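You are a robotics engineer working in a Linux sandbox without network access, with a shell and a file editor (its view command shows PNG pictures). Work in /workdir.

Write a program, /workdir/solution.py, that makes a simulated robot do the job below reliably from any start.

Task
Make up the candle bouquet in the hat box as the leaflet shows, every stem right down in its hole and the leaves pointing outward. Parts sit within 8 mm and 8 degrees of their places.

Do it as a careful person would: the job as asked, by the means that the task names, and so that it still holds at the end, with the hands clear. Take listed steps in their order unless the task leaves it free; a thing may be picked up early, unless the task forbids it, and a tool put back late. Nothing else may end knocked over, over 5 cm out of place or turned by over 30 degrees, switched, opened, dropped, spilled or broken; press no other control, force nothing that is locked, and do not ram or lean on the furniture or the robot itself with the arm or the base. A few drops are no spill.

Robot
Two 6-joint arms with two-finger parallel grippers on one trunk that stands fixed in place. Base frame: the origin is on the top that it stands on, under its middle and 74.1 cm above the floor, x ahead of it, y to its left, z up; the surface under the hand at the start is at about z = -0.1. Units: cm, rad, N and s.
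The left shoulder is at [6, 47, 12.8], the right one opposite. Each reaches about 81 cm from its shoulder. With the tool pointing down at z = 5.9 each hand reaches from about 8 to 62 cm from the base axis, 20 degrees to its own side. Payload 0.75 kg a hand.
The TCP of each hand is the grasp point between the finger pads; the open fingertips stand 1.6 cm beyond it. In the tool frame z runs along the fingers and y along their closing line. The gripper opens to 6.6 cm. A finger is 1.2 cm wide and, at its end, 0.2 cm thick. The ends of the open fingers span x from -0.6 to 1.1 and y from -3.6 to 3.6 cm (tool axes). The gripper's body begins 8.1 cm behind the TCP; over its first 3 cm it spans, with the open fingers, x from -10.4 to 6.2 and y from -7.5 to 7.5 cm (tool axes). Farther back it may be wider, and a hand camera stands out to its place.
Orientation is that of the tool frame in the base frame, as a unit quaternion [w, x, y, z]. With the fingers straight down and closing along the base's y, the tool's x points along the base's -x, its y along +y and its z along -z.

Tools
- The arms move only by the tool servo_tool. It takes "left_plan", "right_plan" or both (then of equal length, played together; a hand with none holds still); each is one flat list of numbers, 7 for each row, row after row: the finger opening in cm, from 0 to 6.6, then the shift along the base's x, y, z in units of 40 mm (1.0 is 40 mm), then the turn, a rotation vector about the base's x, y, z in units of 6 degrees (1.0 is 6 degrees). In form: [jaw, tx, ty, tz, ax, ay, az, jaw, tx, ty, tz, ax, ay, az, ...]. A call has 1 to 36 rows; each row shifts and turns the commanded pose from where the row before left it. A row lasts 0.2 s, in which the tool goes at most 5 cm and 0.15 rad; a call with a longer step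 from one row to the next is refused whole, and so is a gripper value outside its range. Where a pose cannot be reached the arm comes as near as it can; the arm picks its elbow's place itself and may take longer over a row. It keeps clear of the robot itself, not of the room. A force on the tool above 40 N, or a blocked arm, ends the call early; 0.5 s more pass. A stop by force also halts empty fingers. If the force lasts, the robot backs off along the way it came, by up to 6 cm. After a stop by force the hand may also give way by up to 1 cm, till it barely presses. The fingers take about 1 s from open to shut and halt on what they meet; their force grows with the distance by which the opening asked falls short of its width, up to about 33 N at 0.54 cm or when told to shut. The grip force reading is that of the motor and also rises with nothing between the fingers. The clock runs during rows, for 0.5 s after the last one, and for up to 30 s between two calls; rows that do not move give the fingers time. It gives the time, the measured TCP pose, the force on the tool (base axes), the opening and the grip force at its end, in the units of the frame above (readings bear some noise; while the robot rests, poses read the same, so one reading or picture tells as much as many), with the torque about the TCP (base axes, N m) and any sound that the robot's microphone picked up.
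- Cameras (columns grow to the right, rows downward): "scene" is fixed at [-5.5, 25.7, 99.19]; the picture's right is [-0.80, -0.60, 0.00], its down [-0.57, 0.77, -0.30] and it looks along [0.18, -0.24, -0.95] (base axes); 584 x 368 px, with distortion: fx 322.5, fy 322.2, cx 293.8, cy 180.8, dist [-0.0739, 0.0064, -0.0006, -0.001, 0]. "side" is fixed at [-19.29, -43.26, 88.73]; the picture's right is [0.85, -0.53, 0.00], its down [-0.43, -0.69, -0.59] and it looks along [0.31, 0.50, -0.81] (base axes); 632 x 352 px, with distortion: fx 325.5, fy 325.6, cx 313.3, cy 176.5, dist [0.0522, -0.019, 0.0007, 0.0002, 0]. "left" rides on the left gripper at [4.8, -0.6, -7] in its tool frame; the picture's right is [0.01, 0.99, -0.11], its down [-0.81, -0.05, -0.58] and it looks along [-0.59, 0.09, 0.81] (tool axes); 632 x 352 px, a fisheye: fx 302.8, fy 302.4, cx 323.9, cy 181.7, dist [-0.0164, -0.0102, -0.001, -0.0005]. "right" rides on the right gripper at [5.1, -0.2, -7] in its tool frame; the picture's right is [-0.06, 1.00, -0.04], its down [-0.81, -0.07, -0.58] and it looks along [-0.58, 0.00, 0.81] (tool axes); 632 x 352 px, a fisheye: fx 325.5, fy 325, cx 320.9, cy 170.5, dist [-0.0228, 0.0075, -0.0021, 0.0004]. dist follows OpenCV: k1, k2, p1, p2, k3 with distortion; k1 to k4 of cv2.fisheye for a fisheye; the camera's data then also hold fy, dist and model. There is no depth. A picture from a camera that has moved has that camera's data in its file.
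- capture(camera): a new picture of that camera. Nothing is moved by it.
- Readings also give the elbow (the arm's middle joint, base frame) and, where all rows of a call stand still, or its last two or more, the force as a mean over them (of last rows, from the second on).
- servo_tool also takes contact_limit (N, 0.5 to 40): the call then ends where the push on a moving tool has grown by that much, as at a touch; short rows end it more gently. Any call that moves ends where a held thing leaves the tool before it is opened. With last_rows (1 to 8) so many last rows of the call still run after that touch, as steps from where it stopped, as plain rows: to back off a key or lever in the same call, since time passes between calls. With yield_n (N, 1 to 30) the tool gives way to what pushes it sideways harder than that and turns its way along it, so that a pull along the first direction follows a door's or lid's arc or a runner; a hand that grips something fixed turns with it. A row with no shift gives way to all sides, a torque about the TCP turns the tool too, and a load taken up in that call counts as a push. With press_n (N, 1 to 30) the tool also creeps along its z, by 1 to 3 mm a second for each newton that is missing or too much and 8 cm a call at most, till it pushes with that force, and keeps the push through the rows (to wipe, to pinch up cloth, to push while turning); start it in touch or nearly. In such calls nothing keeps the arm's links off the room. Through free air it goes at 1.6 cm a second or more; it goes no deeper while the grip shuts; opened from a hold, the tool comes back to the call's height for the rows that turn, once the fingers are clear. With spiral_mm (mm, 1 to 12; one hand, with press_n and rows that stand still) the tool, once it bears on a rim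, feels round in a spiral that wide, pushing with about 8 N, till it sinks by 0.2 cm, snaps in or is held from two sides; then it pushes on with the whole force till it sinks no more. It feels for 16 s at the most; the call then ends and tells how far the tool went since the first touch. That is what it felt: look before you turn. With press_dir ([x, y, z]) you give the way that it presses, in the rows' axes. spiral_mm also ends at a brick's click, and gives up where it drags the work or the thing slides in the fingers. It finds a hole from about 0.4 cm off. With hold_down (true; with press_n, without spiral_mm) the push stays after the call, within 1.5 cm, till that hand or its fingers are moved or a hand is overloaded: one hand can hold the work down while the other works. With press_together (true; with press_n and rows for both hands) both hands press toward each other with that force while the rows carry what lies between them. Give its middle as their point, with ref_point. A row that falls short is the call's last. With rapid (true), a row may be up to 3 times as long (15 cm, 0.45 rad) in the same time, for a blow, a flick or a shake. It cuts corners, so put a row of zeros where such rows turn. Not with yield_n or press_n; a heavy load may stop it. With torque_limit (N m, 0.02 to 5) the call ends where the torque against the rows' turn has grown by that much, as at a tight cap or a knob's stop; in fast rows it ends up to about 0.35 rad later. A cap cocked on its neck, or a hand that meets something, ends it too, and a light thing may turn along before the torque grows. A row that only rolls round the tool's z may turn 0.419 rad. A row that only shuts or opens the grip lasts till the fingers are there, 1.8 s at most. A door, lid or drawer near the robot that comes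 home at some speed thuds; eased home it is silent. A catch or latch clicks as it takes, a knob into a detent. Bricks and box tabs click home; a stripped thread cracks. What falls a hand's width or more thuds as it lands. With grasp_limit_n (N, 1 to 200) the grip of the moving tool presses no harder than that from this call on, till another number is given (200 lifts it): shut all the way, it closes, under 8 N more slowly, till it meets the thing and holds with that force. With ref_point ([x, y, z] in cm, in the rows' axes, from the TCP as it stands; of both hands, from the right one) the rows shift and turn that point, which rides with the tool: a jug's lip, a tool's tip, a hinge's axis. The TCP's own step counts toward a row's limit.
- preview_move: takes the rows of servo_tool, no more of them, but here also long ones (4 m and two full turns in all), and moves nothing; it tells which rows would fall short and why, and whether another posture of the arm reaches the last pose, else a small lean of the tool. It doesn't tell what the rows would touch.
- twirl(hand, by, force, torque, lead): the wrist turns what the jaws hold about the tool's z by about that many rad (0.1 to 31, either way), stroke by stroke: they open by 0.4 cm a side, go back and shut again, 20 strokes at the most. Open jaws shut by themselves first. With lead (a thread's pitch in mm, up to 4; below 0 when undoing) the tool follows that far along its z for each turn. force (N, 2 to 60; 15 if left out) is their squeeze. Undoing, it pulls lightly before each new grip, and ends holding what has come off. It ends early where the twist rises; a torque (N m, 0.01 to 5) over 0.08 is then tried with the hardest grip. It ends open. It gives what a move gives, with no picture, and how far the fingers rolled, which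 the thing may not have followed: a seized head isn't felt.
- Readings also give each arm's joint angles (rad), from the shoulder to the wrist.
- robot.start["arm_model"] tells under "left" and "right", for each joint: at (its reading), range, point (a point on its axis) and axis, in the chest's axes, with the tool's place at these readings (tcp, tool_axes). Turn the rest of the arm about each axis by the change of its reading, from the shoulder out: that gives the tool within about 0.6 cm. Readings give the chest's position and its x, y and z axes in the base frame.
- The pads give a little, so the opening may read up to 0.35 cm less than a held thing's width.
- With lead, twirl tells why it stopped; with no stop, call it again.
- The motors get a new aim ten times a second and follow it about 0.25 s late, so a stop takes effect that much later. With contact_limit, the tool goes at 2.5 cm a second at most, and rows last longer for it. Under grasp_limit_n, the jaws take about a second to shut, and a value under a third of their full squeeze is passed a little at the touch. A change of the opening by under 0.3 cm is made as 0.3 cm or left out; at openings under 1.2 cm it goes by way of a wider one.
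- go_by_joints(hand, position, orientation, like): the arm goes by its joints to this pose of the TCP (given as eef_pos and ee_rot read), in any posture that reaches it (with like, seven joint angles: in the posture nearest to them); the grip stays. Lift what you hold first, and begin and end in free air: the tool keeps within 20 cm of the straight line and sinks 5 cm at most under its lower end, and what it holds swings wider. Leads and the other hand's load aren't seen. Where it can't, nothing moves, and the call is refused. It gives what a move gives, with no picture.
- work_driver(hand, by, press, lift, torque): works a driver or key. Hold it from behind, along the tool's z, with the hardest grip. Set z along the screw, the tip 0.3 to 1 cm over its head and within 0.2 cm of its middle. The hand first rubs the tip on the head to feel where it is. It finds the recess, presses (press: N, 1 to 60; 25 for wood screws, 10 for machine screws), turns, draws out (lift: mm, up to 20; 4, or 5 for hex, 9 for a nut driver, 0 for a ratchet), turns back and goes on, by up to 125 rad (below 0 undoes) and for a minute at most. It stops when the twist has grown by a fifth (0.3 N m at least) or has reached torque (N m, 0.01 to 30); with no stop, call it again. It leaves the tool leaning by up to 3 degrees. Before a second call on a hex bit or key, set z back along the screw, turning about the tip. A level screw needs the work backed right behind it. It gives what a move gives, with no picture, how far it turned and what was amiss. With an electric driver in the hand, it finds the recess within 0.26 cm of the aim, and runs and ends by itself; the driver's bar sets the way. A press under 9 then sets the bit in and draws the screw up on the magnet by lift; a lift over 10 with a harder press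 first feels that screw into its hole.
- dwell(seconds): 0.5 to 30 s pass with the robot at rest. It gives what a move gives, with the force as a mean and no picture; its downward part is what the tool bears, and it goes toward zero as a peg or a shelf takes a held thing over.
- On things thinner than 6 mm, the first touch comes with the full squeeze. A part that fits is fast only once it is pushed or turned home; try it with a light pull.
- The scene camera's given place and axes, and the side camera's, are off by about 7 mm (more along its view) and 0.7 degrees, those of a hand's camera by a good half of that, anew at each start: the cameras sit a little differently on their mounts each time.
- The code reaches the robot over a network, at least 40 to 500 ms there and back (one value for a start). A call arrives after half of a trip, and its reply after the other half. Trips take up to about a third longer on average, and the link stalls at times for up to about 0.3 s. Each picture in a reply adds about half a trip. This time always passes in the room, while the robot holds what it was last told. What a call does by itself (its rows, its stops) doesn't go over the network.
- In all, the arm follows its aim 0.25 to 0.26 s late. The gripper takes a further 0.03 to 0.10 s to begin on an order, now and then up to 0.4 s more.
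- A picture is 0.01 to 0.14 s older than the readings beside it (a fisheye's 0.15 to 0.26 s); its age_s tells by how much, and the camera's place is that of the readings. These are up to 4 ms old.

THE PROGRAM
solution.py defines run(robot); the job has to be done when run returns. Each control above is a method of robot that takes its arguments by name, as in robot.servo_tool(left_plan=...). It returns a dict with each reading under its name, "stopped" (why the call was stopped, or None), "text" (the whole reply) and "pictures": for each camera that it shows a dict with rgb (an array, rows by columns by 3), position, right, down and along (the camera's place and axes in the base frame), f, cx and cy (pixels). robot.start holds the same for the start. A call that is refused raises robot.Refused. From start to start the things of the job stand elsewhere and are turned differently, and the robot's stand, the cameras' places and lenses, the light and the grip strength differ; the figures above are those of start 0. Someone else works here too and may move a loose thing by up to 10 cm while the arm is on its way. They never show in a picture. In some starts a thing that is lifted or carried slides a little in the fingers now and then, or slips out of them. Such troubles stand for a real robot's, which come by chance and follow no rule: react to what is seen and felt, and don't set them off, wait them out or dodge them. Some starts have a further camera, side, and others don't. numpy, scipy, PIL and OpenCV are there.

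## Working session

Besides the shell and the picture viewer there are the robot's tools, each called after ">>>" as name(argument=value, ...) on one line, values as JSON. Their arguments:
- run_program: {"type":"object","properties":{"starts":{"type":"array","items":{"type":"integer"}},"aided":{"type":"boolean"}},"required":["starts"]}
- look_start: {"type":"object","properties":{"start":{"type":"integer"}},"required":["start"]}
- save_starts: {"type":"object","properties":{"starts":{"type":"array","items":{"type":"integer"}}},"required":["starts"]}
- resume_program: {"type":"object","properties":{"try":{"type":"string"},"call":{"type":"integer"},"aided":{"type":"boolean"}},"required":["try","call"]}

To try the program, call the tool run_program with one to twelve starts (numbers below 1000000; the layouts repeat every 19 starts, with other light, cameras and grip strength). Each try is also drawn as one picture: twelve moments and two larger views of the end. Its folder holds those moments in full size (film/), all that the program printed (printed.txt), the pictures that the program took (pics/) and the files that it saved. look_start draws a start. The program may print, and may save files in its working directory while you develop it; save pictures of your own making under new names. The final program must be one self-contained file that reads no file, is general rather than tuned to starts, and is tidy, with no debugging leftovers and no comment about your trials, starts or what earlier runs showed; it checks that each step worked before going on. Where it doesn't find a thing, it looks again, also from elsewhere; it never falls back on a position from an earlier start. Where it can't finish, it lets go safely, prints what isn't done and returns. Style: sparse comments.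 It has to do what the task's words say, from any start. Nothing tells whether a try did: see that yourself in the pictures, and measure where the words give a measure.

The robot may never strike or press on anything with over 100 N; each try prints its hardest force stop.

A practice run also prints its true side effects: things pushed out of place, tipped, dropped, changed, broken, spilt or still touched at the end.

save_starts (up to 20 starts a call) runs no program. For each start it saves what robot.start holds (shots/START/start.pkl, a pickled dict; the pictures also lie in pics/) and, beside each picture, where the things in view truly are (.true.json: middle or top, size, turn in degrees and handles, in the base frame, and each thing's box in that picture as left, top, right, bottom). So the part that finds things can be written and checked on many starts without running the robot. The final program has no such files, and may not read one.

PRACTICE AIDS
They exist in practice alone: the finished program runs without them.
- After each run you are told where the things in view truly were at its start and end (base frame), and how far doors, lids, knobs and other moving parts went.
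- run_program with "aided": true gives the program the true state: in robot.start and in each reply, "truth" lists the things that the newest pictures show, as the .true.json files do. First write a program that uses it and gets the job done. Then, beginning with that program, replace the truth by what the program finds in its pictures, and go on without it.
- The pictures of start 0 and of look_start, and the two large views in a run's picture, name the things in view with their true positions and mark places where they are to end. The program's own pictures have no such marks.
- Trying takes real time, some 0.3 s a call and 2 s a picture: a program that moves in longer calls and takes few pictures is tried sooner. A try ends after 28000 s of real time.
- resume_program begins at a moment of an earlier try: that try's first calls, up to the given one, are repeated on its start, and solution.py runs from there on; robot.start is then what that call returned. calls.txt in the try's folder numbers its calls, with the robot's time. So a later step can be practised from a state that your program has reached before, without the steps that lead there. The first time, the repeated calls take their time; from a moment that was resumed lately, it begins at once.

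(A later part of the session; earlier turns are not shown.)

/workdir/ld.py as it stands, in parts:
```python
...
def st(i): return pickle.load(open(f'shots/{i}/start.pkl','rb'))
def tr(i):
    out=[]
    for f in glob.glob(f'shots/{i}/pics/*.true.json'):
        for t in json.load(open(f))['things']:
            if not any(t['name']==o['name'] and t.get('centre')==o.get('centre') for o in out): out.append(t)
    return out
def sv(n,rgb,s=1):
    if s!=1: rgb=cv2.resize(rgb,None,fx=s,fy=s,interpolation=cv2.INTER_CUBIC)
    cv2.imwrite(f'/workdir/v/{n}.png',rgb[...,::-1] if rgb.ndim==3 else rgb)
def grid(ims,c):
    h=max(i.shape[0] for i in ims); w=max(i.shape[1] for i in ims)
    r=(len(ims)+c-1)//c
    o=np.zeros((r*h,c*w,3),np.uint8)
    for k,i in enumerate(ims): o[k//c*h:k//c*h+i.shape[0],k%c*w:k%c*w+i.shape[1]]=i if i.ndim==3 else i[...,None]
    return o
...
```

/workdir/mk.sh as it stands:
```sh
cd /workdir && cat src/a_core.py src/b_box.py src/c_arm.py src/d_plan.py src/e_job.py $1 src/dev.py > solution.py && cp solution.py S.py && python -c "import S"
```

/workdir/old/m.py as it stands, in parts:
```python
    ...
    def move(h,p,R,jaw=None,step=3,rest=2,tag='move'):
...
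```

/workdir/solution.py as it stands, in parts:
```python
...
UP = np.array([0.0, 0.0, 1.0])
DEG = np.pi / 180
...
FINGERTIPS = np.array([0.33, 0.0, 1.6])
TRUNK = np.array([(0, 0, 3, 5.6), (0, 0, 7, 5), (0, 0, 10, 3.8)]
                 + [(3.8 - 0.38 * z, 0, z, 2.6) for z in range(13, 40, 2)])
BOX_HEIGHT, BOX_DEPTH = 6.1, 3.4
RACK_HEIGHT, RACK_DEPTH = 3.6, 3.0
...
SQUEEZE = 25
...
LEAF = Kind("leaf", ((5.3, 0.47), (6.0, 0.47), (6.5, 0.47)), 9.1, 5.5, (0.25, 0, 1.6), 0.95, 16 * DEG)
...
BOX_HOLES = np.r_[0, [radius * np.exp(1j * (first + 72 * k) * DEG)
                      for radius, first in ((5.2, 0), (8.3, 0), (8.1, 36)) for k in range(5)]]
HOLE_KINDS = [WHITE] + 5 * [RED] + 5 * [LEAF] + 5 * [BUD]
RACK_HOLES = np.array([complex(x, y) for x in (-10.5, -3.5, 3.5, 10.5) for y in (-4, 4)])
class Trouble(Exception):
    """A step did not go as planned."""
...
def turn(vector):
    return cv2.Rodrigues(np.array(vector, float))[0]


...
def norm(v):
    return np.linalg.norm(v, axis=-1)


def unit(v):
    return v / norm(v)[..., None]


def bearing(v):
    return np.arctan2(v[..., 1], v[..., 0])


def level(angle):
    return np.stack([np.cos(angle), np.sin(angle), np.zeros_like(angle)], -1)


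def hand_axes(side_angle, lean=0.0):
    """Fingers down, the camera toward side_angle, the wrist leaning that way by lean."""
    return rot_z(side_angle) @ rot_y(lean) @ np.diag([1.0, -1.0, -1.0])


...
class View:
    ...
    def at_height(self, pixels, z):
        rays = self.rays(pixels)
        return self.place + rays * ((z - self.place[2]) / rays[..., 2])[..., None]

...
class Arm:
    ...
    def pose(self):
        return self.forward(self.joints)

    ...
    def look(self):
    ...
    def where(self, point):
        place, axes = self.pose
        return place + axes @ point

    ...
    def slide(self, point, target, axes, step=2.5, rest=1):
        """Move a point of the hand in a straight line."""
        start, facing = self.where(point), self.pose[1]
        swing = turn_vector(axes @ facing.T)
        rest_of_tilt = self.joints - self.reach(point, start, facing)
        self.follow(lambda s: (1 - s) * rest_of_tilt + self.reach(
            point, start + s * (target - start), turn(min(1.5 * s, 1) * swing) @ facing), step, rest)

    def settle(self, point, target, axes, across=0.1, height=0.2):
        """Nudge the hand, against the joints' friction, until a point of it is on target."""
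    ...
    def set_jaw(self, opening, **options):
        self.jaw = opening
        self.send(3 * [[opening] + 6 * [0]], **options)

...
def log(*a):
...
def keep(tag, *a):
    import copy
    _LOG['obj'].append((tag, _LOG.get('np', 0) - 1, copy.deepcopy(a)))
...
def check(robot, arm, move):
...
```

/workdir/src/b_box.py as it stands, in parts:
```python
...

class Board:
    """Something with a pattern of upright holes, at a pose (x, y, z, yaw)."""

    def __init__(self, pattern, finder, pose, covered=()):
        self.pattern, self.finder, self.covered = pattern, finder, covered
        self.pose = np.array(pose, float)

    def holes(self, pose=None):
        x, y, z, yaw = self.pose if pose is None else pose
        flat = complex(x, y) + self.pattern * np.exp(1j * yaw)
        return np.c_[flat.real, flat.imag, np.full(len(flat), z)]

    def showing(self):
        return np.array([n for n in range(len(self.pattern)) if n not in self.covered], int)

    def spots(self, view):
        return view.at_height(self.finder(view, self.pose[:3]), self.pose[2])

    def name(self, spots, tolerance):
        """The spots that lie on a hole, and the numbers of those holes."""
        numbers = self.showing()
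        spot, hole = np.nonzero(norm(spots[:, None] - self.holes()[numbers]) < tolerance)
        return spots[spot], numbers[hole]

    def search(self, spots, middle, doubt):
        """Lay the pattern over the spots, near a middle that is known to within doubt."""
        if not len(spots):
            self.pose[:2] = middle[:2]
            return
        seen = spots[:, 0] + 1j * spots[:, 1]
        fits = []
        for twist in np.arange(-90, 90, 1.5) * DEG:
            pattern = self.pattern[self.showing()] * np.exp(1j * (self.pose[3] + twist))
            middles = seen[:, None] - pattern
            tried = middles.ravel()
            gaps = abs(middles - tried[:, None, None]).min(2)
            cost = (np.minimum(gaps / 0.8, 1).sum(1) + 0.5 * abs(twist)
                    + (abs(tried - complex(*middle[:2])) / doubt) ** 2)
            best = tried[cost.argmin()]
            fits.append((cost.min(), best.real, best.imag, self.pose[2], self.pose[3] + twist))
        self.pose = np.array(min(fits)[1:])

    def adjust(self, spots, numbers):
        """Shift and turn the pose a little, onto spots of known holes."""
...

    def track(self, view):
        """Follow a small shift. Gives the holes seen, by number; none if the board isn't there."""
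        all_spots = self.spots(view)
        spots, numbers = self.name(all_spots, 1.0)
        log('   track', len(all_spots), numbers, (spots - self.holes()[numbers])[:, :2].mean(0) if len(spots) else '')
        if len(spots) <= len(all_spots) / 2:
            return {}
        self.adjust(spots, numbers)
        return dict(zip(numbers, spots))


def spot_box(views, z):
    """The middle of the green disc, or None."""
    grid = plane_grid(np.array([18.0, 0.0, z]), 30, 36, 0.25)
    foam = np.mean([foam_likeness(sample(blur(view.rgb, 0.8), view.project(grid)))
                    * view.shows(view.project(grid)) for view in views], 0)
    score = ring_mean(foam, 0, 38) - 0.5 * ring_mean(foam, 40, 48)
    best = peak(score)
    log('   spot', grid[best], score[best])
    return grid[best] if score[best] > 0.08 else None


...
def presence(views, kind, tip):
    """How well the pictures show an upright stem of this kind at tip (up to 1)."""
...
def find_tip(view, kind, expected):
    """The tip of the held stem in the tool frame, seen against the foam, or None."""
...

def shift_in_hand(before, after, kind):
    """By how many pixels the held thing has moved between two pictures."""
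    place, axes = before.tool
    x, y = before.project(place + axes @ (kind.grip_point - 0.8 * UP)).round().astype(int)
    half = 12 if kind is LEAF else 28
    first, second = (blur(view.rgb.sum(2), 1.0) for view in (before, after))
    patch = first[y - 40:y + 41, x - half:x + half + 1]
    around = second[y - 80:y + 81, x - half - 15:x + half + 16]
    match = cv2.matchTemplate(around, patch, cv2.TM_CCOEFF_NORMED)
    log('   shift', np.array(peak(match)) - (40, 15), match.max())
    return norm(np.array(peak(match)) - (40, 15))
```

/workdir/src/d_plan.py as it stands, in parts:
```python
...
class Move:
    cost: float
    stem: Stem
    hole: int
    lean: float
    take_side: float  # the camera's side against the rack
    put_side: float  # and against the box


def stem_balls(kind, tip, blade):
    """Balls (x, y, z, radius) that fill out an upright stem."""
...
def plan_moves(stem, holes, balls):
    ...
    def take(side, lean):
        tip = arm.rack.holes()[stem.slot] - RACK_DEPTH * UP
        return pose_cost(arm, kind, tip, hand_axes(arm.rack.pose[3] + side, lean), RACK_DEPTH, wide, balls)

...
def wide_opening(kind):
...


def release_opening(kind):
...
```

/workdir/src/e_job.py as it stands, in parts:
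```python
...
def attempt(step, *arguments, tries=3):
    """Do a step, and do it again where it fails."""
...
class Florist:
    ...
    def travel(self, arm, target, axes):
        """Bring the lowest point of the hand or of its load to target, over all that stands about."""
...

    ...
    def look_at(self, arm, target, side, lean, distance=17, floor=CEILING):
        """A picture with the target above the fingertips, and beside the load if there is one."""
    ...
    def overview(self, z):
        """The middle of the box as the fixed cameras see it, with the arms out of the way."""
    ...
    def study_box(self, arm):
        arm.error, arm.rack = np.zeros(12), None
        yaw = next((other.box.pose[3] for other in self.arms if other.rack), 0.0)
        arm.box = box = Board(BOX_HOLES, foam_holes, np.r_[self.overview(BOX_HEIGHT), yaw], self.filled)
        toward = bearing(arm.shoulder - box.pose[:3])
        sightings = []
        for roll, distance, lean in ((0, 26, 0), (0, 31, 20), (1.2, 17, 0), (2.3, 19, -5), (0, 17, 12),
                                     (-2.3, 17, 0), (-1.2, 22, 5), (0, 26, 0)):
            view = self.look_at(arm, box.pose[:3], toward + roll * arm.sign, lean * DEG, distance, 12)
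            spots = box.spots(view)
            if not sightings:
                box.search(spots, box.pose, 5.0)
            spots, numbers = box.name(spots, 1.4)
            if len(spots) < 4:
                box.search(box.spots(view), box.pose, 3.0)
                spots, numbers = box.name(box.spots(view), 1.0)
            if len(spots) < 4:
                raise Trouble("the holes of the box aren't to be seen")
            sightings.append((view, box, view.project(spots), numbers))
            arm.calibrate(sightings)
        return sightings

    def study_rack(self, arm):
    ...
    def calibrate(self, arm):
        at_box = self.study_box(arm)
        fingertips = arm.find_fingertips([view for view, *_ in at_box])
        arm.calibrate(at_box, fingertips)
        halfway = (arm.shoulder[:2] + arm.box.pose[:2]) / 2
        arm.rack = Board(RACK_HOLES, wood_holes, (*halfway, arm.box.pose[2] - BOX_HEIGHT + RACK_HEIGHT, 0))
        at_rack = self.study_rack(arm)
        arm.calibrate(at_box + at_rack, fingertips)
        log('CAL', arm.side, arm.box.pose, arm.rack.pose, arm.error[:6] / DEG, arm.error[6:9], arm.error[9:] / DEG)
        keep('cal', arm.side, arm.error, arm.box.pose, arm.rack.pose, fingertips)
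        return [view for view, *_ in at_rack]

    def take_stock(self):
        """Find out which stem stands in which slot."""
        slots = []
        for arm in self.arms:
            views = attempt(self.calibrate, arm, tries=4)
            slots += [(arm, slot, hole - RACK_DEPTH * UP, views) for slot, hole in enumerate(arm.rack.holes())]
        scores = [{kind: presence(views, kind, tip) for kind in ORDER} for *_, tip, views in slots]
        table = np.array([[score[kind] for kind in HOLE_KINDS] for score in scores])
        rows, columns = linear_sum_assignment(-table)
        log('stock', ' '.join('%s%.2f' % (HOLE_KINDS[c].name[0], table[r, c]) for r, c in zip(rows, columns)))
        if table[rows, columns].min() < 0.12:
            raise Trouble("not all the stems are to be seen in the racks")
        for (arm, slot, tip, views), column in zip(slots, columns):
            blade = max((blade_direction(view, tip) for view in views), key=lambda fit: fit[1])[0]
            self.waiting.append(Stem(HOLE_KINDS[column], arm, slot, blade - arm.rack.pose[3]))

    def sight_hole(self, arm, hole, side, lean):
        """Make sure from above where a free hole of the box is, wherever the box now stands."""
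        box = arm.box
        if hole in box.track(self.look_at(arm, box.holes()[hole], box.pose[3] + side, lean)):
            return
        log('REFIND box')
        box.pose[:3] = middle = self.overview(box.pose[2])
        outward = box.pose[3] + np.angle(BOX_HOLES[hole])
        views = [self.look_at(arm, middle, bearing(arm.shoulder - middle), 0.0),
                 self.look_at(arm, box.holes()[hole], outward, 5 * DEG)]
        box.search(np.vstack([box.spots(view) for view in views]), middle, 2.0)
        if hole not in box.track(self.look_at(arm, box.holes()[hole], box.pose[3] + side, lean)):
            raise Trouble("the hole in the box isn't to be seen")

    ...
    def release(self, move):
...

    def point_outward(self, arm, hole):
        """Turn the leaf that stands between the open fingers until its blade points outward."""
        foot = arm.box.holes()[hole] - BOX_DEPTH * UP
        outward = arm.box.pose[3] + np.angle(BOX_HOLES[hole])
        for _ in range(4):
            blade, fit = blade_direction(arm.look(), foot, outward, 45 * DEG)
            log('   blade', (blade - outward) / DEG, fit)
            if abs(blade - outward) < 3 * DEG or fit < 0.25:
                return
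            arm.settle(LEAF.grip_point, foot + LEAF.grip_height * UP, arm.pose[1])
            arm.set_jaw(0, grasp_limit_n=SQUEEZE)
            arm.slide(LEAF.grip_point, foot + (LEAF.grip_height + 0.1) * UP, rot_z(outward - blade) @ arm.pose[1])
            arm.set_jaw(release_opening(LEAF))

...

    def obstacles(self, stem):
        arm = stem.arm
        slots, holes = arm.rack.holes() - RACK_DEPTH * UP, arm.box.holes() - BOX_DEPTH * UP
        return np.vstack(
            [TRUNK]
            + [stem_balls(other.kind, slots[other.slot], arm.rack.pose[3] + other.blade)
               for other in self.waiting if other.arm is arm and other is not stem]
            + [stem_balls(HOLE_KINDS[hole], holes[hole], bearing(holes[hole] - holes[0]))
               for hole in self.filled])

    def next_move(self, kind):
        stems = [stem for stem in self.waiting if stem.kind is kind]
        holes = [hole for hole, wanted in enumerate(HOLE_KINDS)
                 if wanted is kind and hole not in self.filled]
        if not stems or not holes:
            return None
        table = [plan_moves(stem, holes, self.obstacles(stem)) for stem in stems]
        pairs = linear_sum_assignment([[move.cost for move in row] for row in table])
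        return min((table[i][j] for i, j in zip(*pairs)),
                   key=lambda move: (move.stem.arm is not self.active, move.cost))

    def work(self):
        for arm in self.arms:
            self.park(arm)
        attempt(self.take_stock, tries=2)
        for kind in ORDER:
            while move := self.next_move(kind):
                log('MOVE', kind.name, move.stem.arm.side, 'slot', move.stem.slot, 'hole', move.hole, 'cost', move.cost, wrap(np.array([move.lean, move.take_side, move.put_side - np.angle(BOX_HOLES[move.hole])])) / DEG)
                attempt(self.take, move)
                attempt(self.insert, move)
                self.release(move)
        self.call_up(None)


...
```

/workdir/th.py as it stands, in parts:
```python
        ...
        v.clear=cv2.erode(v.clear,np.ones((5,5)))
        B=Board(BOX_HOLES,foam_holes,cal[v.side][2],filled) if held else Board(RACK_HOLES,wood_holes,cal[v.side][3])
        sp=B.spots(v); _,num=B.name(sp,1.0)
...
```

View /workdir/v/b.png

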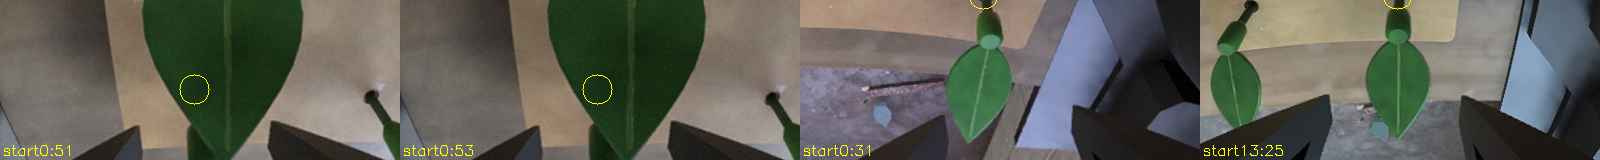

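```bash
cd /workdir && python -c "
from ld import *
import collections
c=collections.Counter()
for s in range(19):
    for t in tr(s): c[t['name']]+=1
print(c)
print([t for t in tr(3) if t['name']=='hat box'])
o=[]
for s in (2,3,8,12):
    p=st(s)['pictures']; o.append(p['side']['rgb'] if 'side' in p else p['scene']['rgb'])
sv('a',grid(o,2))
"; cat lay.py
```

```text
Counter({'wax leaf': 95, 'stem rosebud': 95, 'stem rose': 95, 'hat box': 19})
[{'name': 'hat box', 'centre': [18.5, -6.0, 3.1], 'size': [20.1, 20.1, 6.8], 'yaw': -89.0, 'tilt': 0, 'foot_top_z': [-0.3, 6.5], 'box': [263, 133, 330, 198]}]
from ld import *
import S
def layout(s):
    T=tr(s); b=[t for t in T if t['name']=='hat box'][0]; z=b['foot_top_z'][0]
    out=dict(box=np.array([*b['centre'][:2],z+6.0,S.wrap((b['yaw']+90)*S.DEG,72*S.DEG)]),z=z)
    for side,sg in (('left',1),('right',-1)):
        it=[]
        for t in T:
            if t['name']=='hat box' or t['centre'][1]*sg<0: continue
            p=np.array(t['centre'][:2])
            if 'leaf' in t['name']: yaw=S.wrap(t['yaw']*S.DEG+np.pi); p=p+2.05*np.array([np.cos(yaw),np.sin(yaw)])
            it.append((t['name'],p))
        q=np.array([p for n,p in it])@S.rot_z(yaw)[:2,:2]; ij=np.round((q-q.min(0))/(7,8)).astype(int)
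        c=(q-ij*(7,8)).mean(0)+(10.5,4); g=np.full((4,2),'W')
        for (n,p),(i,j) in zip(it,ij): g[i,j]='L' if 'leaf' in n else 'b' if 'bud' in n else 'R'
        out[side]=np.array([*(S.rot_z(yaw)[:2,:2]@c),z+3.6,yaw]); out[side+'_kinds']=g
    return out
if __name__=='__main__':
    np.set_printoptions(suppress=True, precision=1)
    for s in range(19):
        o=layout(s); print(s,o['box'][:2],int(o['box'][3]/S.DEG),*['| %s %4d %s %s'%(o[k][:2],o[k][3]/S.DEG,''.join(o[k+'_kinds'][:,0]),''.join(o[k+'_kinds'][:,1])) for k in ('left','right')])
```

View /workdir/v/a.png

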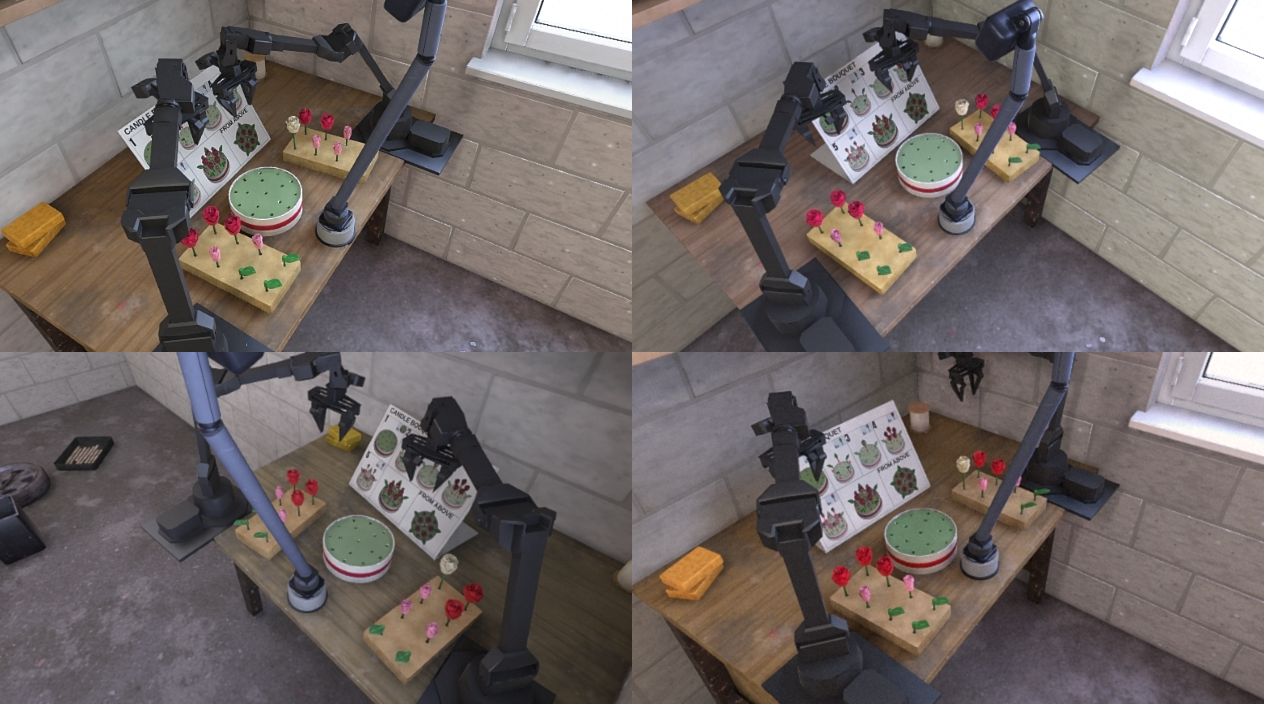

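```bash
cd /workdir && cp -r src old/src_012b && python - <<'EOF'
import re
p='src/b_box.py'; s=open(p).read()
a=s.index('class Board:'); b=s.index('    def search(')
s=s[:a]+'''class Board:
    """Something with a pattern of upright holes, at a pose (x, y, z, yaw)."""

    def __init__(self, pattern, depth, finder, pose):
        self.pattern, self.depth, self.finder = pattern, depth, finder
        self.pose = np.array(pose, float)

    def holes(self, pose=None):
        x, y, z, yaw = self.pose if pose is None else pose
        flat = complex(x, y) + self.pattern * np.exp(1j * yaw)
        return np.c_[flat.real, flat.imag, np.full(len(flat), z)]

    def bottoms(self):
        return self.holes() - self.depth * UP

    def spots(self, view):
        return view.at_height(self.finder(view, self.pose[:3]), self.pose[2])

    def name(self, spots, tolerance):
        """The spots that lie on a hole, and the numbers of those holes."""
        spot, numbers = np.nonzero(norm(spots[:, None] - self.holes()) < tolerance)
        return spots[spot], numbers

'''+s[b:]
s=s.replace("pattern = self.pattern[self.showing()] * np.exp(1j * (self.pose[3] + twist))\n            middles = seen[:, None] - pattern","middles = seen[:, None] - self.pattern * np.exp(1j * (self.pose[3] + twist))")
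a=s.index('    def track('); b=s.index('def spot_box')
s=s[:a]+'''    def track(self, view):
        """Follow a small shift. Gives the holes seen, by number, or None if the board has moved."""
        all_spots = self.spots(view)
        spots, numbers = self.name(all_spots, 0.65)
        log('   track', len(all_spots), numbers, (spots - self.holes()[numbers])[:, :2].mean(0) if len(spots) else '', norm(spots - self.holes()[numbers]).max(initial=0))
        if len(spots) < len(all_spots) / 2:
            return None
        if len(spots):
            self.adjust(spots, numbers)
        return dict(zip(numbers, spots))


'''+s[b:]
s=s[:s.index('\n\ndef shift_in_hand')]
open(p,'w').write(s)

p='src/d_plan.py'; s=open(p).read()
s=s.replace("arm.rack.holes()[stem.slot] - RACK_DEPTH * UP","arm.rack.bottoms()[stem.slot]").replace("arm.box.holes()[hole] - BOX_DEPTH * UP","arm.box.bottoms()[hole]")
s=s.replace("    put_side: float  # and against the box\n","    put_side: float  # and against the box\n    misses: int = 0\n")
open(p,'w').write(s)

p='src/e_job.py'; s=open(p).read()
s=s.replace("Board(BOX_HOLES, foam_holes, np.r_[self.overview(BOX_HEIGHT), yaw], self.filled)","Board(BOX_HOLES, BOX_DEPTH, foam_holes, np.r_[self.overview(BOX_HEIGHT), yaw])")
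s=s.replace("""        arm.rack = Board(RACK_HOLES, wood_holes, (*halfway, arm.box.pose[2] - BOX_HEIGHT + RACK_HEIGHT, 0))
""","""        height = arm.box.pose[2] - BOX_HEIGHT + RACK_HEIGHT
        arm.rack = Board(RACK_HOLES, RACK_DEPTH, wood_holes, (*halfway, height, 0))
""")
s=s.replace("[(arm, slot, hole - RACK_DEPTH * UP, views) for slot, hole in enumerate(arm.rack.holes())]","[(arm, slot, tip, views) for slot, tip in enumerate(arm.rack.bottoms())]")
a=s.index('    def sight_hole('); b=s.index('    def point_outward(')
s=s[:a]+'''    def sight_hole(self, move):
        """Make sure from above where a free hole of the box is, wherever the box now stands."""
        arm, box = move.stem.arm, move.stem.arm.box
        for lean in (min(move.lean, 8 * DEG), 0.0):
            view = self.look_at(arm, box.holes()[move.hole], box.pose[3] + move.put_side, lean)
            if move.hole in (box.track(view) or ()):
                return
            self.find_box_again(arm, move.hole)
        raise Trouble("the hole in the box isn't to be seen")

    def find_box_again(self, arm, hole):
        box, before = arm.box, arm.box.pose.copy()
        box.pose[:3] = middle = self.overview(box.pose[2])
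        views = [self.look_at(arm, middle, bearing(arm.shoulder - middle), 0.0),
                 self.look_at(arm, box.holes()[hole], box.pose[3] + np.angle(BOX_HOLES[hole]), 5 * DEG)]
        box.search(np.vstack([box.spots(view) for view in views]), middle, 2.0)
        log('REFIND box', before, middle, box.pose)
        for other in self.arms:
            if other is not arm:
                other.box.pose += box.pose - before

    def sight_stem(self, stem, view):
        """Make sure that a stem stands where it is thought to, wherever its rack now stands."""
        rack = stem.arm.rack
        seen = rack.track(view)
        there = presence([view], stem.kind, rack.bottoms()[stem.slot])
        log('   there', there)
        if seen is None or there < 0.1:
            self.study_rack(stem.arm)
            raise Trouble("a %s isn't in its slot" % stem.kind.name)

    # ------------------------------------------------------------ taking and putting

    def take(self, move):
        stem = move.stem
        arm, kind, rack = stem.arm, stem.kind, stem.arm.rack
        arm.jaw = wide_opening(kind)
        self.sight_stem(stem, self.look_at(arm, rack.holes()[stem.slot], rack.pose[3] + move.take_side, 5 * DEG))
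        axes = hand_axes(rack.pose[3] + move.take_side, move.lean)
        grip = rack.bottoms()[stem.slot] + kind.grip_height * UP
        self.travel(arm, grip + 5 * UP + axes @ (FINGERTIPS - kind.grip_point), axes)
        arm.slide(kind.grip_point, grip + 0.1 * UP, axes, 1.5)
        self.sight_stem(stem, arm.look())
        foot = rack.bottoms()[stem.slot]
        arm.settle(kind.grip_point, foot + kind.grip_height * UP, axes)
        arm.set_jaw(0, grasp_limit_n=SQUEEZE)
        log('   width', arm.width)
        if abs(arm.width - kind.grip_width) > 0.4:
            arm.set_jaw(wide_opening(kind))
            raise Trouble("the fingers didn't close on the %s" % kind.name)
        place, axes = arm.pose
        arm.tip = (foot - place) @ axes
        self.waiting.remove(stem)
        arm.slide(arm.tip, foot + (RACK_DEPTH + 1) * UP, axes, 0.8, rest=0)

    def insert(self, move):
        arm, kind, box = move.stem.arm, move.stem.kind, move.stem.arm.box
        self.sight_hole(move)
        side = box.pose[3] + move.put_side
        axes = hand_axes(side, move.lean)
        beside = 1.3 * (-1) ** move.misses * axes[:, 1] + 0.6 * level(side)
        move.misses += 1
        self.travel(arm, box.holes()[move.hole] + 2 * UP + beside, axes)
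        view = arm.look()
        seen = box.track(view)
        tip = find_tip(view, kind, arm.tip)
        keep('tip', kind.name, arm.tip, tip, move.hole, box.pose)
        if seen is None:
            raise Trouble("the box isn't where it was")
        if tip is None or move.misses == 3:
            tip = arm.tip
        axes = turn(np.cross(axes @ unit(tip - kind.grip_point), -UP)) @ axes
        self.lower_into(arm, tip, axes, seen.get(move.hole, box.holes()[move.hole]), BOX_DEPTH)

    def lower_into(self, arm, tip, axes, hole, full_depth):
        arm.slide(tip, hole + 1.1 * UP, axes, 0.6, rest=0)
        arm.settle(tip, hole + 1.0 * UP, axes, 0.08, 0.3)
        for depth in (0.6, 1.8, full_depth):
            for _ in range(2):
                arm.slide(tip, hole - depth * UP, axes, 0.5, rest=0)
                short = arm.where(tip)[2] - hole[2] + depth
                log('   in', depth, arm.where(tip) - hole, arm.force)
                if short < 0.35 or arm.force[2] > 6:
                    break
            if short > (0.8 if depth == full_depth else 0.45):
                arm.slide(tip, hole + 2 * UP, axes, 0.8, rest=0)
                raise Trouble("the stem doesn't go into its hole")

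    def let_go(self, arm, kind):
        arm.set_jaw(release_opening(kind))
        arm.tip = None

    def draw_back(self, arm):
        arm.slide(FINGERTIPS, arm.where(FINGERTIPS) + 4.5 * UP, arm.pose[1], 1.2)

    def put_back(self, move):
        stem = move.stem
        arm, rack = stem.arm, stem.arm.rack
        axes = hand_axes(rack.pose[3] + move.take_side, move.lean)
        self.travel(arm, rack.holes()[stem.slot] + 2 * UP, axes)
        rack.track(arm.look())
        self.lower_into(arm, arm.tip, axes, rack.holes()[stem.slot], RACK_DEPTH)
        self.let_go(arm, stem.kind)
        self.draw_back(arm)
        self.waiting.append(stem)

    def place(self, move):
        arm, kind = move.stem.arm, move.stem.kind
        attempt(self.take, move)
        attempt(self.insert, move, tries=4)
        self.let_go(arm, kind)
        self.filled.add(move.hole)
        if kind is LEAF:
            self.point_outward(arm, move.hole)
        self.draw_back(arm)
        log('   stands', presence([arm.look()], kind, arm.box.bottoms()[move.hole]))
        check(self.robot, arm, move)

'''+s[b:]
s=s.replace("arm.box.holes()[hole] - BOX_DEPTH * UP","arm.box.bottoms()[hole]")
a=s.index('    def obstacles('); b=s.index('    def next_move(')
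s=s[:a]+'''    def obstacles(self, stem):
        tips = stem.arm.box.bottoms()
        return np.vstack(
            [TRUNK]
            + [stem_balls(other.kind, other.arm.rack.bottoms()[other.slot], other.arm.rack.pose[3] + other.blade)
               for other in self.waiting if other is not stem]
            + [stem_balls(HOLE_KINDS[hole], tips[hole], bearing(tips[hole] - tips[0])) for hole in self.filled])

'''+s[b:]
s=s.replace("""                attempt(self.take, move)
                attempt(self.insert, move)
                self.release(move)
""","""                self.place(move)
""")
open(p,'w').write(s)
EOF
sh mk.sh; grep -n "covered\|showing\|self.held" solution.py; sed -i 's/Board(BOX_HOLES,foam_holes,cal\[v.side\]\[2\],filled)/Board(BOX_HOLES,3.4,foam_holes,cal[v.side][2])/; s/Board(RACK_HOLES,wood_holes/Board(RACK_HOLES,3,wood_holes/' th.py; python th.py box 012_start5 012_start0 012_start4 012_start13
```

```text
012_start5 views, hits, missed, false [0 0 0 0]
012_start0 views, hits, missed, false [14 50  0  0]
012_start4 views, hits, missed, false [ 34 156   0   1]
012_start13 views, hits, missed, false [ 28 107   0   1]
```

>>> run_program(starts=[2,3,5,6,7,8], aided=true)

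```text
start 2: the program ran to its end; ended at 923 s after 580 calls; force stops 0; side effects: none; picture: runs/013_start2/film.png
truly, at the start (base frame, cm): hat box middle [20.5, 3.2, 3.0], turned -60.0 degrees; wax leaf middle [1.2, 26.4, 4.7], turned -177.0 degrees; wax leaf middle [1.7, 18.4, 4.7], turned -177.0 degrees; wax leaf middle [8.2, 26.8, 4.7], turned -177.0 degrees; wax leaf middle [2.9, -22.7, 4.7], turned -171.0 degrees; wax leaf middle [4.1, -30.6, 4.7], turned -171.0 degrees; stem rosebud middle [10.9, 19.0, 5.6], turned 93.0 degrees; stem rosebud middle [17.3, 27.4, 5.6], turned -160.0 degrees; stem rosebud middle [11.8, -21.2, 5.6], turned -155.0 degrees; stem rosebud middle [13.0, -29.2, 5.6], turned -102.0 degrees; stem rosebud middle [18.8, -20.4, 5.6], turned -49.0 degrees; stem rose middle [17.9, 19.5, 6.7], turned 93.0 degrees; stem rose middle [24.3, 27.9, 6.7], turned 146.0 degrees; stem rose middle [24.6, 19.9, 6.7], turned -161.0 degrees; stem rose middle [19.9, -28.2, 6.7], turned -102.0 degrees; stem rose middle [27.0, -27.0, 6.7], turned -18.0 degrees
truly, at the end (base frame, cm): hat box middle [20.4, 3.0, 3.0], turned -60.0 degrees; wax leaf middle [28.1, -3.9, 6.9], turned -42.0 degrees; wax leaf middle [16.1, -6.5, 6.9], turned -116.0 degrees; wax leaf middle [10.0, 4.1, 6.9], turned 174.0 degrees; wax leaf middle [29.4, 8.1, 6.9], turned 28.0 degrees; wax leaf middle [18.2, 13.2, 6.9], turned 102.0 degrees; stem rosebud middle [14.3, 8.4, 7.8], turned 123.0 degrees; stem rosebud middle [23.6, 10.5, 7.8], turned -141.0 degrees; stem rosebud middle [28.3, 2.1, 7.8], turned -65.0 degrees; stem rosebud middle [13.4, -0.9, 7.8], turned -6.0 degrees; stem rosebud middle [21.9, -5.0, 7.8], turned -15.0 degrees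; stem rose middle [19.3, 7.9, 8.9], turned 72.0 degrees; stem rose middle [25.0, 5.7, 8.9], turned 39.0 degrees; stem rose middle [15.0, 3.5, 8.9], turned -111.0 degrees; stem rose middle [18.2, -1.9, 8.9], turned -30.0 degrees; stem rose middle [24.1, -0.3, 8.9], turned 82.0 degrees

start 3: the program ran to its end; ended at 867 s after 501 calls; force stops 0; side effects: none; picture: runs/013_start3/film.png
truly, at the start (base frame, cm): hat box middle [18.5, -6.0, 3.1], turned -89.0 degrees; wax leaf middle [-2.7, 27.0, 4.7], turned -169.0 degrees; wax leaf middle [-1.2, 19.1, 4.7], turned -169.0 degrees; wax leaf middle [4.1, 28.3, 4.7], turned -169.0 degrees; wax leaf middle [-0.5, -23.3, 4.7], turned 179.0 degrees; wax leaf middle [-0.6, -31.3, 4.7], turned 179.0 degrees; stem rosebud middle [7.6, 20.9, 5.7], turned 101.0 degrees; stem rosebud middle [13.1, 30.1, 5.7], turned 154.0 degrees; stem rosebud middle [8.6, -23.6, 5.7], turned 159.0 degrees; stem rosebud middle [8.6, -31.5, 5.7], turned -112.0 degrees; stem rosebud middle [15.6, -23.7, 5.7], turned -53.0 degrees; stem rose middle [14.7, 22.3, 6.8], turned 89.0 degrees; stem rose middle [20.0, 31.5, 6.8], turned 174.0 degrees; stem rose middle [21.3, 23.6, 6.8], turned -170.0 degrees; stem rose middle [15.4, -31.6, 6.8], turned -112.0 degrees; stem rose middle [22.4, -31.8, 6.8], turned -59.0 degrees
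truly, at the end (base frame, cm): hat box middle [18.3, -5.9, 3.1], turned -89.0 degrees; wax leaf middle [28.7, -5.9, 6.9], turned -1.0 degrees; wax leaf middle [9.8, 0.0, 6.9], turned 146.0 degrees; wax leaf middle [21.4, 4.0, 6.9], turned 74.0 degrees; wax leaf middle [10.0, -12.1, 6.9], turned -144.0 degrees; wax leaf middle [21.6, -15.8, 6.9], turned -73.0 degrees; stem rosebud middle [24.8, -1.2, 7.9], turned 52.0 degrees; stem rosebud middle [15.6, 1.8, 7.9], turned -62.0 degrees; stem rosebud middle [25.0, -10.6, 7.9], turned -84.0 degrees; stem rosebud middle [16.0, -13.8, 7.9], turned 82.0 degrees; stem rosebud middle [10.1, -6.1, 7.9], turned -128.0 degrees; stem rose middle [19.8, -1.0, 9.0], turned 31.0 degrees; stem rose middle [23.4, -5.7, 9.0], turned -166.0 degrees; stem rose middle [14.0, -2.8, 9.0], turned -140.0 degrees; stem rose middle [20.2, -10.9, 9.0], turned 89.0 degrees; stem rose middle [14.3, -9.2, 9.0], turned -171.0 degrees

start 5: the program ran to its end; ended at 790 s after 466 calls; force stops 0; side effects: none; picture: runs/013_start5/film.png
truly, at the start (base frame, cm): hat box middle [18.4, 2.4, 3.0], turned -81.0 degrees; wax leaf middle [-0.2, 25.1, 4.7], turned -167.0 degrees; wax leaf middle [1.6, 17.3, 4.7], turned -167.0 degrees; wax leaf middle [6.7, 26.7, 4.7], turned -167.0 degrees; wax leaf middle [7.2, -24.0, 4.7], turned -173.0 degrees; wax leaf middle [8.1, -32.0, 4.7], turned -173.0 degrees; stem rosebud middle [10.4, 19.3, 5.7], turned 63.0 degrees; stem rosebud middle [15.5, 28.9, 5.7], turned 165.0 degrees; stem rosebud middle [16.2, -22.8, 5.7], turned -170.0 degrees; stem rosebud middle [17.3, -30.9, 5.7], turned -104.0 degrees; stem rosebud middle [23.2, -22.3, 5.6], turned -41.0 degrees; stem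 rose middle [17.3, 20.9, 6.7], turned 79.0 degrees; stem rose middle [22.4, 30.1, 6.7], turned -175.0 degrees; stem rose middle [24.0, 22.6, 6.7], turned -151.0 degrees; stem rose middle [24.0, -30.2, 6.8], turned -104.0 degrees; stem rose middle [31.2, -29.4, 6.8], turned -51.0 degrees
truly, at the end (base frame, cm): hat box middle [18.4, 2.3, 3.0], turned -82.0 degrees; wax leaf middle [28.7, 3.7, 6.9], turned 3.0 degrees; wax leaf middle [11.0, -4.9, 6.9], turned -134.0 degrees; wax leaf middle [23.0, -7.0, 6.9], turned -63.0 degrees; wax leaf middle [9.2, 7.1, 6.9], turned 153.0 degrees; wax leaf middle [20.0, 12.6, 6.9], turned 84.0 degrees; stem rosebud middle [14.8, 9.5, 7.9], turned 75.0 degrees; stem rosebud middle [24.2, 8.1, 7.9], turned -150.0 degrees; stem rosebud middle [10.5, 1.2, 7.9], turned 132.0 degrees; stem rosebud middle [17.1, -5.5, 7.9], turned 150.0 degrees; stem rosebud middle [25.5, -1.4, 7.9], turned 53.0 degrees; stem rose middle [19.4, 7.5, 9.0], turned 11.0 degrees; stem rose middle [23.4, 3.1, 9.0], turned 0.0 degrees; stem rose middle [13.6, 4.8, 9.0], turned -132.0 degrees; stem rose middle [14.6, -1.5, 9.0], turned -96.0 degrees; stem rose middle [20.6, -2.3, 9.0], turned 29.0 degrees

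start 6: the program ran to its end; ended at 931 s after 482 calls; force stops 0; side effects: none; picture: runs/013_start6/film.png
truly, at the start (base frame, cm): hat box middle [19.7, -3.0, 2.5], turned -78.0 degrees; wax leaf middle [7.1, 29.5, 4.2], turned 174.0 degrees; wax leaf middle [6.3, 21.5, 4.2], turned 175.0 degrees; wax leaf middle [14.0, 28.8, 4.2], turned 175.0 degrees; wax leaf middle [1.5, -20.1, 4.2], turned 177.0 degrees; wax leaf middle [1.1, -28.1, 4.2], turned 177.0 degrees; stem rosebud middle [15.3, 20.7, 5.1], turned 85.0 degrees; stem rosebud middle [23.1, 27.8, 5.1], turned 138.0 degrees; stem rosebud middle [10.5, -20.5, 5.1], turned -167.0 degrees; stem rosebud middle [10.0, -28.5, 5.1], turned -108.0 degrees; stem rosebud middle [17.5, -21.0, 5.1], turned -74.0 degrees; stem rose middle [22.2, 19.9, 6.2], turned 85.0 degrees; stem rose middle [30.2, 27.4, 6.2], turned 138.0 degrees; stem rose middle [29.4, 19.2, 6.2], turned -169.0 degrees; stem rose middle [17.0, -28.9, 6.2], turned -114.0 degrees; stem rose middle [24.0, -29.4, 6.2], turned -61.0 degrees
truly, at the end (base frame, cm): hat box middle [19.7, -3.0, 2.5], turned -78.0 degrees; wax leaf middle [24.7, -12.1, 6.4], turned -63.0 degrees; wax leaf middle [12.6, -10.6, 6.4], turned -134.0 degrees; wax leaf middle [29.8, -0.9, 6.4], turned 12.0 degrees; wax leaf middle [10.2, 1.3, 6.4], turned 156.0 degrees; wax leaf middle [20.8, 7.3, 6.4], turned 84.0 degrees; stem rosebud middle [25.0, 3.0, 7.3], turned 18.0 degrees; stem rosebud middle [15.5, 4.1, 7.3], turned 130.0 degrees; stem rosebud middle [11.9, -4.6, 7.3], turned 117.0 degrees; stem rosebud middle [27.0, -6.3, 7.3], turned 127.0 degrees; stem rosebud middle [18.7, -11.1, 7.3], turned -61.0 degrees; stem rose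 middle [20.1, 2.3, 8.4], turned 40.0 degrees; stem rose middle [24.6, -1.9, 8.4], turned 4.0 degrees; stem rose middle [15.0, -1.0, 8.4], turned -142.0 degrees; stem rose middle [22.2, -7.5, 8.4], turned 83.0 degrees; stem rose middle [16.0, -6.9, 8.4], turned -56.0 degrees

start 7: the program ran to its end; ended at 862 s after 507 calls; force stops 0; side effects: none; picture: runs/013_start7/film.png
truly, at the start (base frame, cm): hat box middle [19.1, -1.5, 3.1], turned -87.0 degrees; wax leaf middle [-3.7, 26.6, 4.7], turned -172.0 degrees; wax leaf middle [-2.6, 18.6, 4.7], turned -171.0 degrees; wax leaf middle [3.2, 27.6, 4.7], turned -172.0 degrees; wax leaf middle [-0.1, -23.0, 4.7], turned -170.0 degrees; wax leaf middle [1.2, -30.9, 4.7], turned -170.0 degrees; stem rosebud middle [6.3, 20.0, 5.7], turned 98.0 degrees; stem rosebud middle [12.2, 28.8, 5.7], turned -173.0 degrees; stem rosebud middle [8.7, -21.4, 5.7], turned -132.0 degrees; stem rosebud middle [10.3, -29.3, 5.7], turned -101.0 degrees; stem rosebud middle [15.7, -20.4, 5.7], turned -48.0 degrees; stem rose middle [13.4, 21.1, 6.8], turned 98.0 degrees; stem rose middle [19.2, 30.1, 6.8], turned 165.0 degrees; stem rose middle [20.2, 22.0, 6.8], turned -156.0 degrees; stem rose middle [17.0, -28.2, 6.8], turned -98.0 degrees; stem rose middle [23.9, -27.1, 6.8], turned -48.0 degrees
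truly, at the end (base frame, cm): hat box middle [19.1, -1.5, 3.1], turned -87.0 degrees; wax leaf middle [29.4, -0.9, 6.9], turned 3.0 degrees; wax leaf middle [10.9, -7.9, 6.9], turned -145.0 degrees; wax leaf middle [22.8, -11.2, 6.9], turned -70.0 degrees; wax leaf middle [10.3, 4.1, 6.9], turned 150.0 degrees; wax leaf middle [21.6, 8.6, 6.9], turned 78.0 degrees; stem rosebud middle [16.1, 6.1, 7.9], turned 111.0 degrees; stem rosebud middle [25.3, 3.7, 7.9], turned -22.0 degrees; stem rosebud middle [11.0, -1.9, 7.9], turned 147.0 degrees; stem rosebud middle [17.1, -9.3, 7.9], turned 56.0 degrees; stem rosebud middle [26.0, -5.9, 7.9], turned 30.0 degrees; stem rose middle [20.4, 3.5, 9.0], turned 30.0 degrees; stem rose middle [24.4, -1.1, 9.0], turned 145.0 degrees; stem rose middle [14.6, 1.5, 9.0], turned -137.0 degrees; stem rose middle [15.0, -4.9, 9.0], turned -8.0 degrees; stem rose middle [21.0, -6.5, 9.0], turned 24.0 degrees

start 8: the program ran to its end; ended at 509 s after 255 calls; force stops 0; side effects: posy red is still touched; picture: runs/013_start8/film.png
truly, at the start (base frame, cm): hat box middle [20.0, -1.5, 3.1], turned -115.0 degrees; wax leaf middle [2.0, 27.9, 4.7], turned -178.0 degrees; wax leaf middle [2.3, 19.9, 4.7], turned -178.0 degrees; wax leaf middle [9.0, 28.2, 4.7], turned -178.0 degrees; wax leaf middle [-0.1, -21.8, 4.7], turned 169.0 degrees; wax leaf middle [-1.6, -29.6, 4.7], turned 169.0 degrees; stem rosebud middle [11.5, 20.3, 5.7], turned 105.0 degrees; stem rosebud middle [18.1, 28.5, 5.7], turned 106.0 degrees; stem rosebud middle [8.8, -23.6, 5.7], turned 151.0 degrees; stem rosebud middle [7.4, -31.3, 5.7], turned -83.0 degrees; stem rosebud middle [15.6, -24.9, 5.7], turned -60.0 degrees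; stem rose middle [18.5, 20.7, 6.8], turned 92.0 degrees; stem rose middle [25.1, 29.0, 6.8], turned 145.0 degrees; stem rose middle [25.3, 20.9, 6.8], turned -162.0 degrees; stem rose middle [14.0, -32.7, 6.8], turned -108.0 degrees; stem rose middle [20.9, -34.0, 6.8], turned -69.0 degrees
truly, at the end (base frame, cm): hat box middle [20.0, -1.5, 3.1], turned -115.0 degrees; wax leaf middle [29.4, -5.9, 6.9], turned -24.0 degrees; wax leaf middle [18.6, -11.8, 6.9], turned -98.0 degrees; wax leaf middle [9.8, -3.4, 6.9], turned -169.0 degrees; wax leaf middle [15.0, 7.6, 6.9], turned 118.0 degrees; wax leaf middle [27.0, 6.1, 6.9], turned 49.0 degrees; stem rosebud middle [11.3, 20.7, 5.7], turned 104.0 degrees; stem rosebud middle [18.1, 28.7, 5.7], turned 105.0 degrees; stem rosebud middle [8.8, -23.6, 5.7], turned 151.0 degrees; stem rosebud middle [7.4, -31.3, 5.7], turned -83.0 degrees; stem rosebud middle [15.6, -24.9, 5.7], turned -60.0 degrees; stem rose middle [18.4, 20.8, 6.8], turned 92.0 degrees; stem rose middle [25.1, 29.1, 6.8], turned 145.0 degrees; stem rose middle [25.2, 21.1, 6.8], turned -162.0 degrees; stem rose middle [14.1, -32.7, 10.8], turned -108.0 degrees; stem rose middle [24.6, -3.8, 9.0], turned -110.0 degrees
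solution.py", line 606, in reach
    raise Trouble("out of reach")
<run_path>.Trouble: out of reach
```

```bash
cd /workdir; ls runs/013_start2 runs/013_start2/film | head -40; for s in 2 3 5 6 7 8; do echo == $s; grep "RETRY\|ODD\|REFIND\|real" runs/013_start$s/log.txt | cut -c1-200; done; tail -32 runs/013_start8/log.txt | grep -v settle | cut -c1-150
```

```text
runs/013_start2:
calls.txt
film
film.png
log.pkl
log.txt
pics
printed.txt
solution.py

runs/013_start2/film:
00_0s.png
01_35s.png
02_77s.png
03_108s.png
04_147s.png
05_213s.png
06_300s.png
07_416s.png
08_579s.png
09_678s.png
10_793s.png
11_923s.png
== 2
[20 p9] RETRY calibrate the pictures of the holes don't agree
[558 p130] RETRY insert the stem doesn't go into its hole
[580 p133] real 862.57 cpu 29.46
== 3
[501 p118] real 826.84 cpu 27.96
== 5
[466 p114] real 761.95 cpu 27.09
== 6
[482 p114] real 836.17 cpu 27.8
== 7
[179 p54] RETRY insert the stem doesn't go into its hole
[507 p120] real 819.86 cpu 28.0
== 8
[255 p72] RETRY insert out of reach
[255 p72] RETRY insert out of reach
[255 p72] RETRY insert out of reach
[255 p72] real 462.32 cpu 16.41
    ~~~~~~~^^^^^^^^^^^^^^^^^^^^^^^^^^^^
  File "solution.py", line 802, in attempt
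    return step(*arguments)
  File "solution.py", line 995, in insert
    self.sight_hole(move)
    ~~~~~~~~~~~~~~~^^^^^^
  File "solution.py", line 942, in sight_hole
    view = self.look_at(arm, box.holes()[move.hole], box.pose[3] + move.put_side, lean)
  File "solution.py", line 843, in look_at
    self.rise(arm)
    ~~~~~~~~~^^^^^
  File "solution.py", line 818, in rise
    arm.slide(arm.lowest, np.r_[here[:2], CEILING], arm.pose[1], 3.5, rest=0)
    ~~~~~~~~~^^^^^^^^^^^^^^^^^^^^^^^^^^^^^^^^^^^^^^^^^^^^^^^^^^^^^^^^^^^^^^^^
  File "solution.py", line 627, in slide
    self.follow(lambda s: (1 - s) * rest_of_tilt + self.reach(
    ~~~~~~~~~~~^^^^^^^^^^^^^^^^^^^^^^^^^^^^^^^^^^^^^^^^^^^^^^^
        point, start + s * (target - start), turn(min(1.5 * s, 1) * swing) @ facing), step, rest)
        ^^^^^^^^^^^^^^^^^^^^^^^^^^^^^^^^^^^^^^^^^^^^^^^^^^^^^^^^^^^^^^^^^^^^^^^^^^^^^^^^^^^^^^^^^
  File "solution.py", line 562, in follow
    wanted = np.array([path(s) for s in share]) - self.error[:6]
                       ~~~~^^^
  File "solution.py", line 627, in <lambda>
    self.follow(lambda s: (1 - s) * rest_of_tilt + self.reach(
                                                   ~~~~~~~~~~^
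        point, start + s * (target - start), turn(min(1.5 * s, 1) * swing) @ facing), step, rest)
        ^^^^^^^^^^^^^^^^^^^^^^^^^^^^^^^^^^^^^^^^^^^^^^^^^^^^^^^^^^^^^^^^^^^^^^^^^^^^
  File "solution.py", line 606, in reach
    raise Trouble("out of reach")
<run_path>.Trouble: out of reach

[255 p72] real 462.32 cpu 16.41
```

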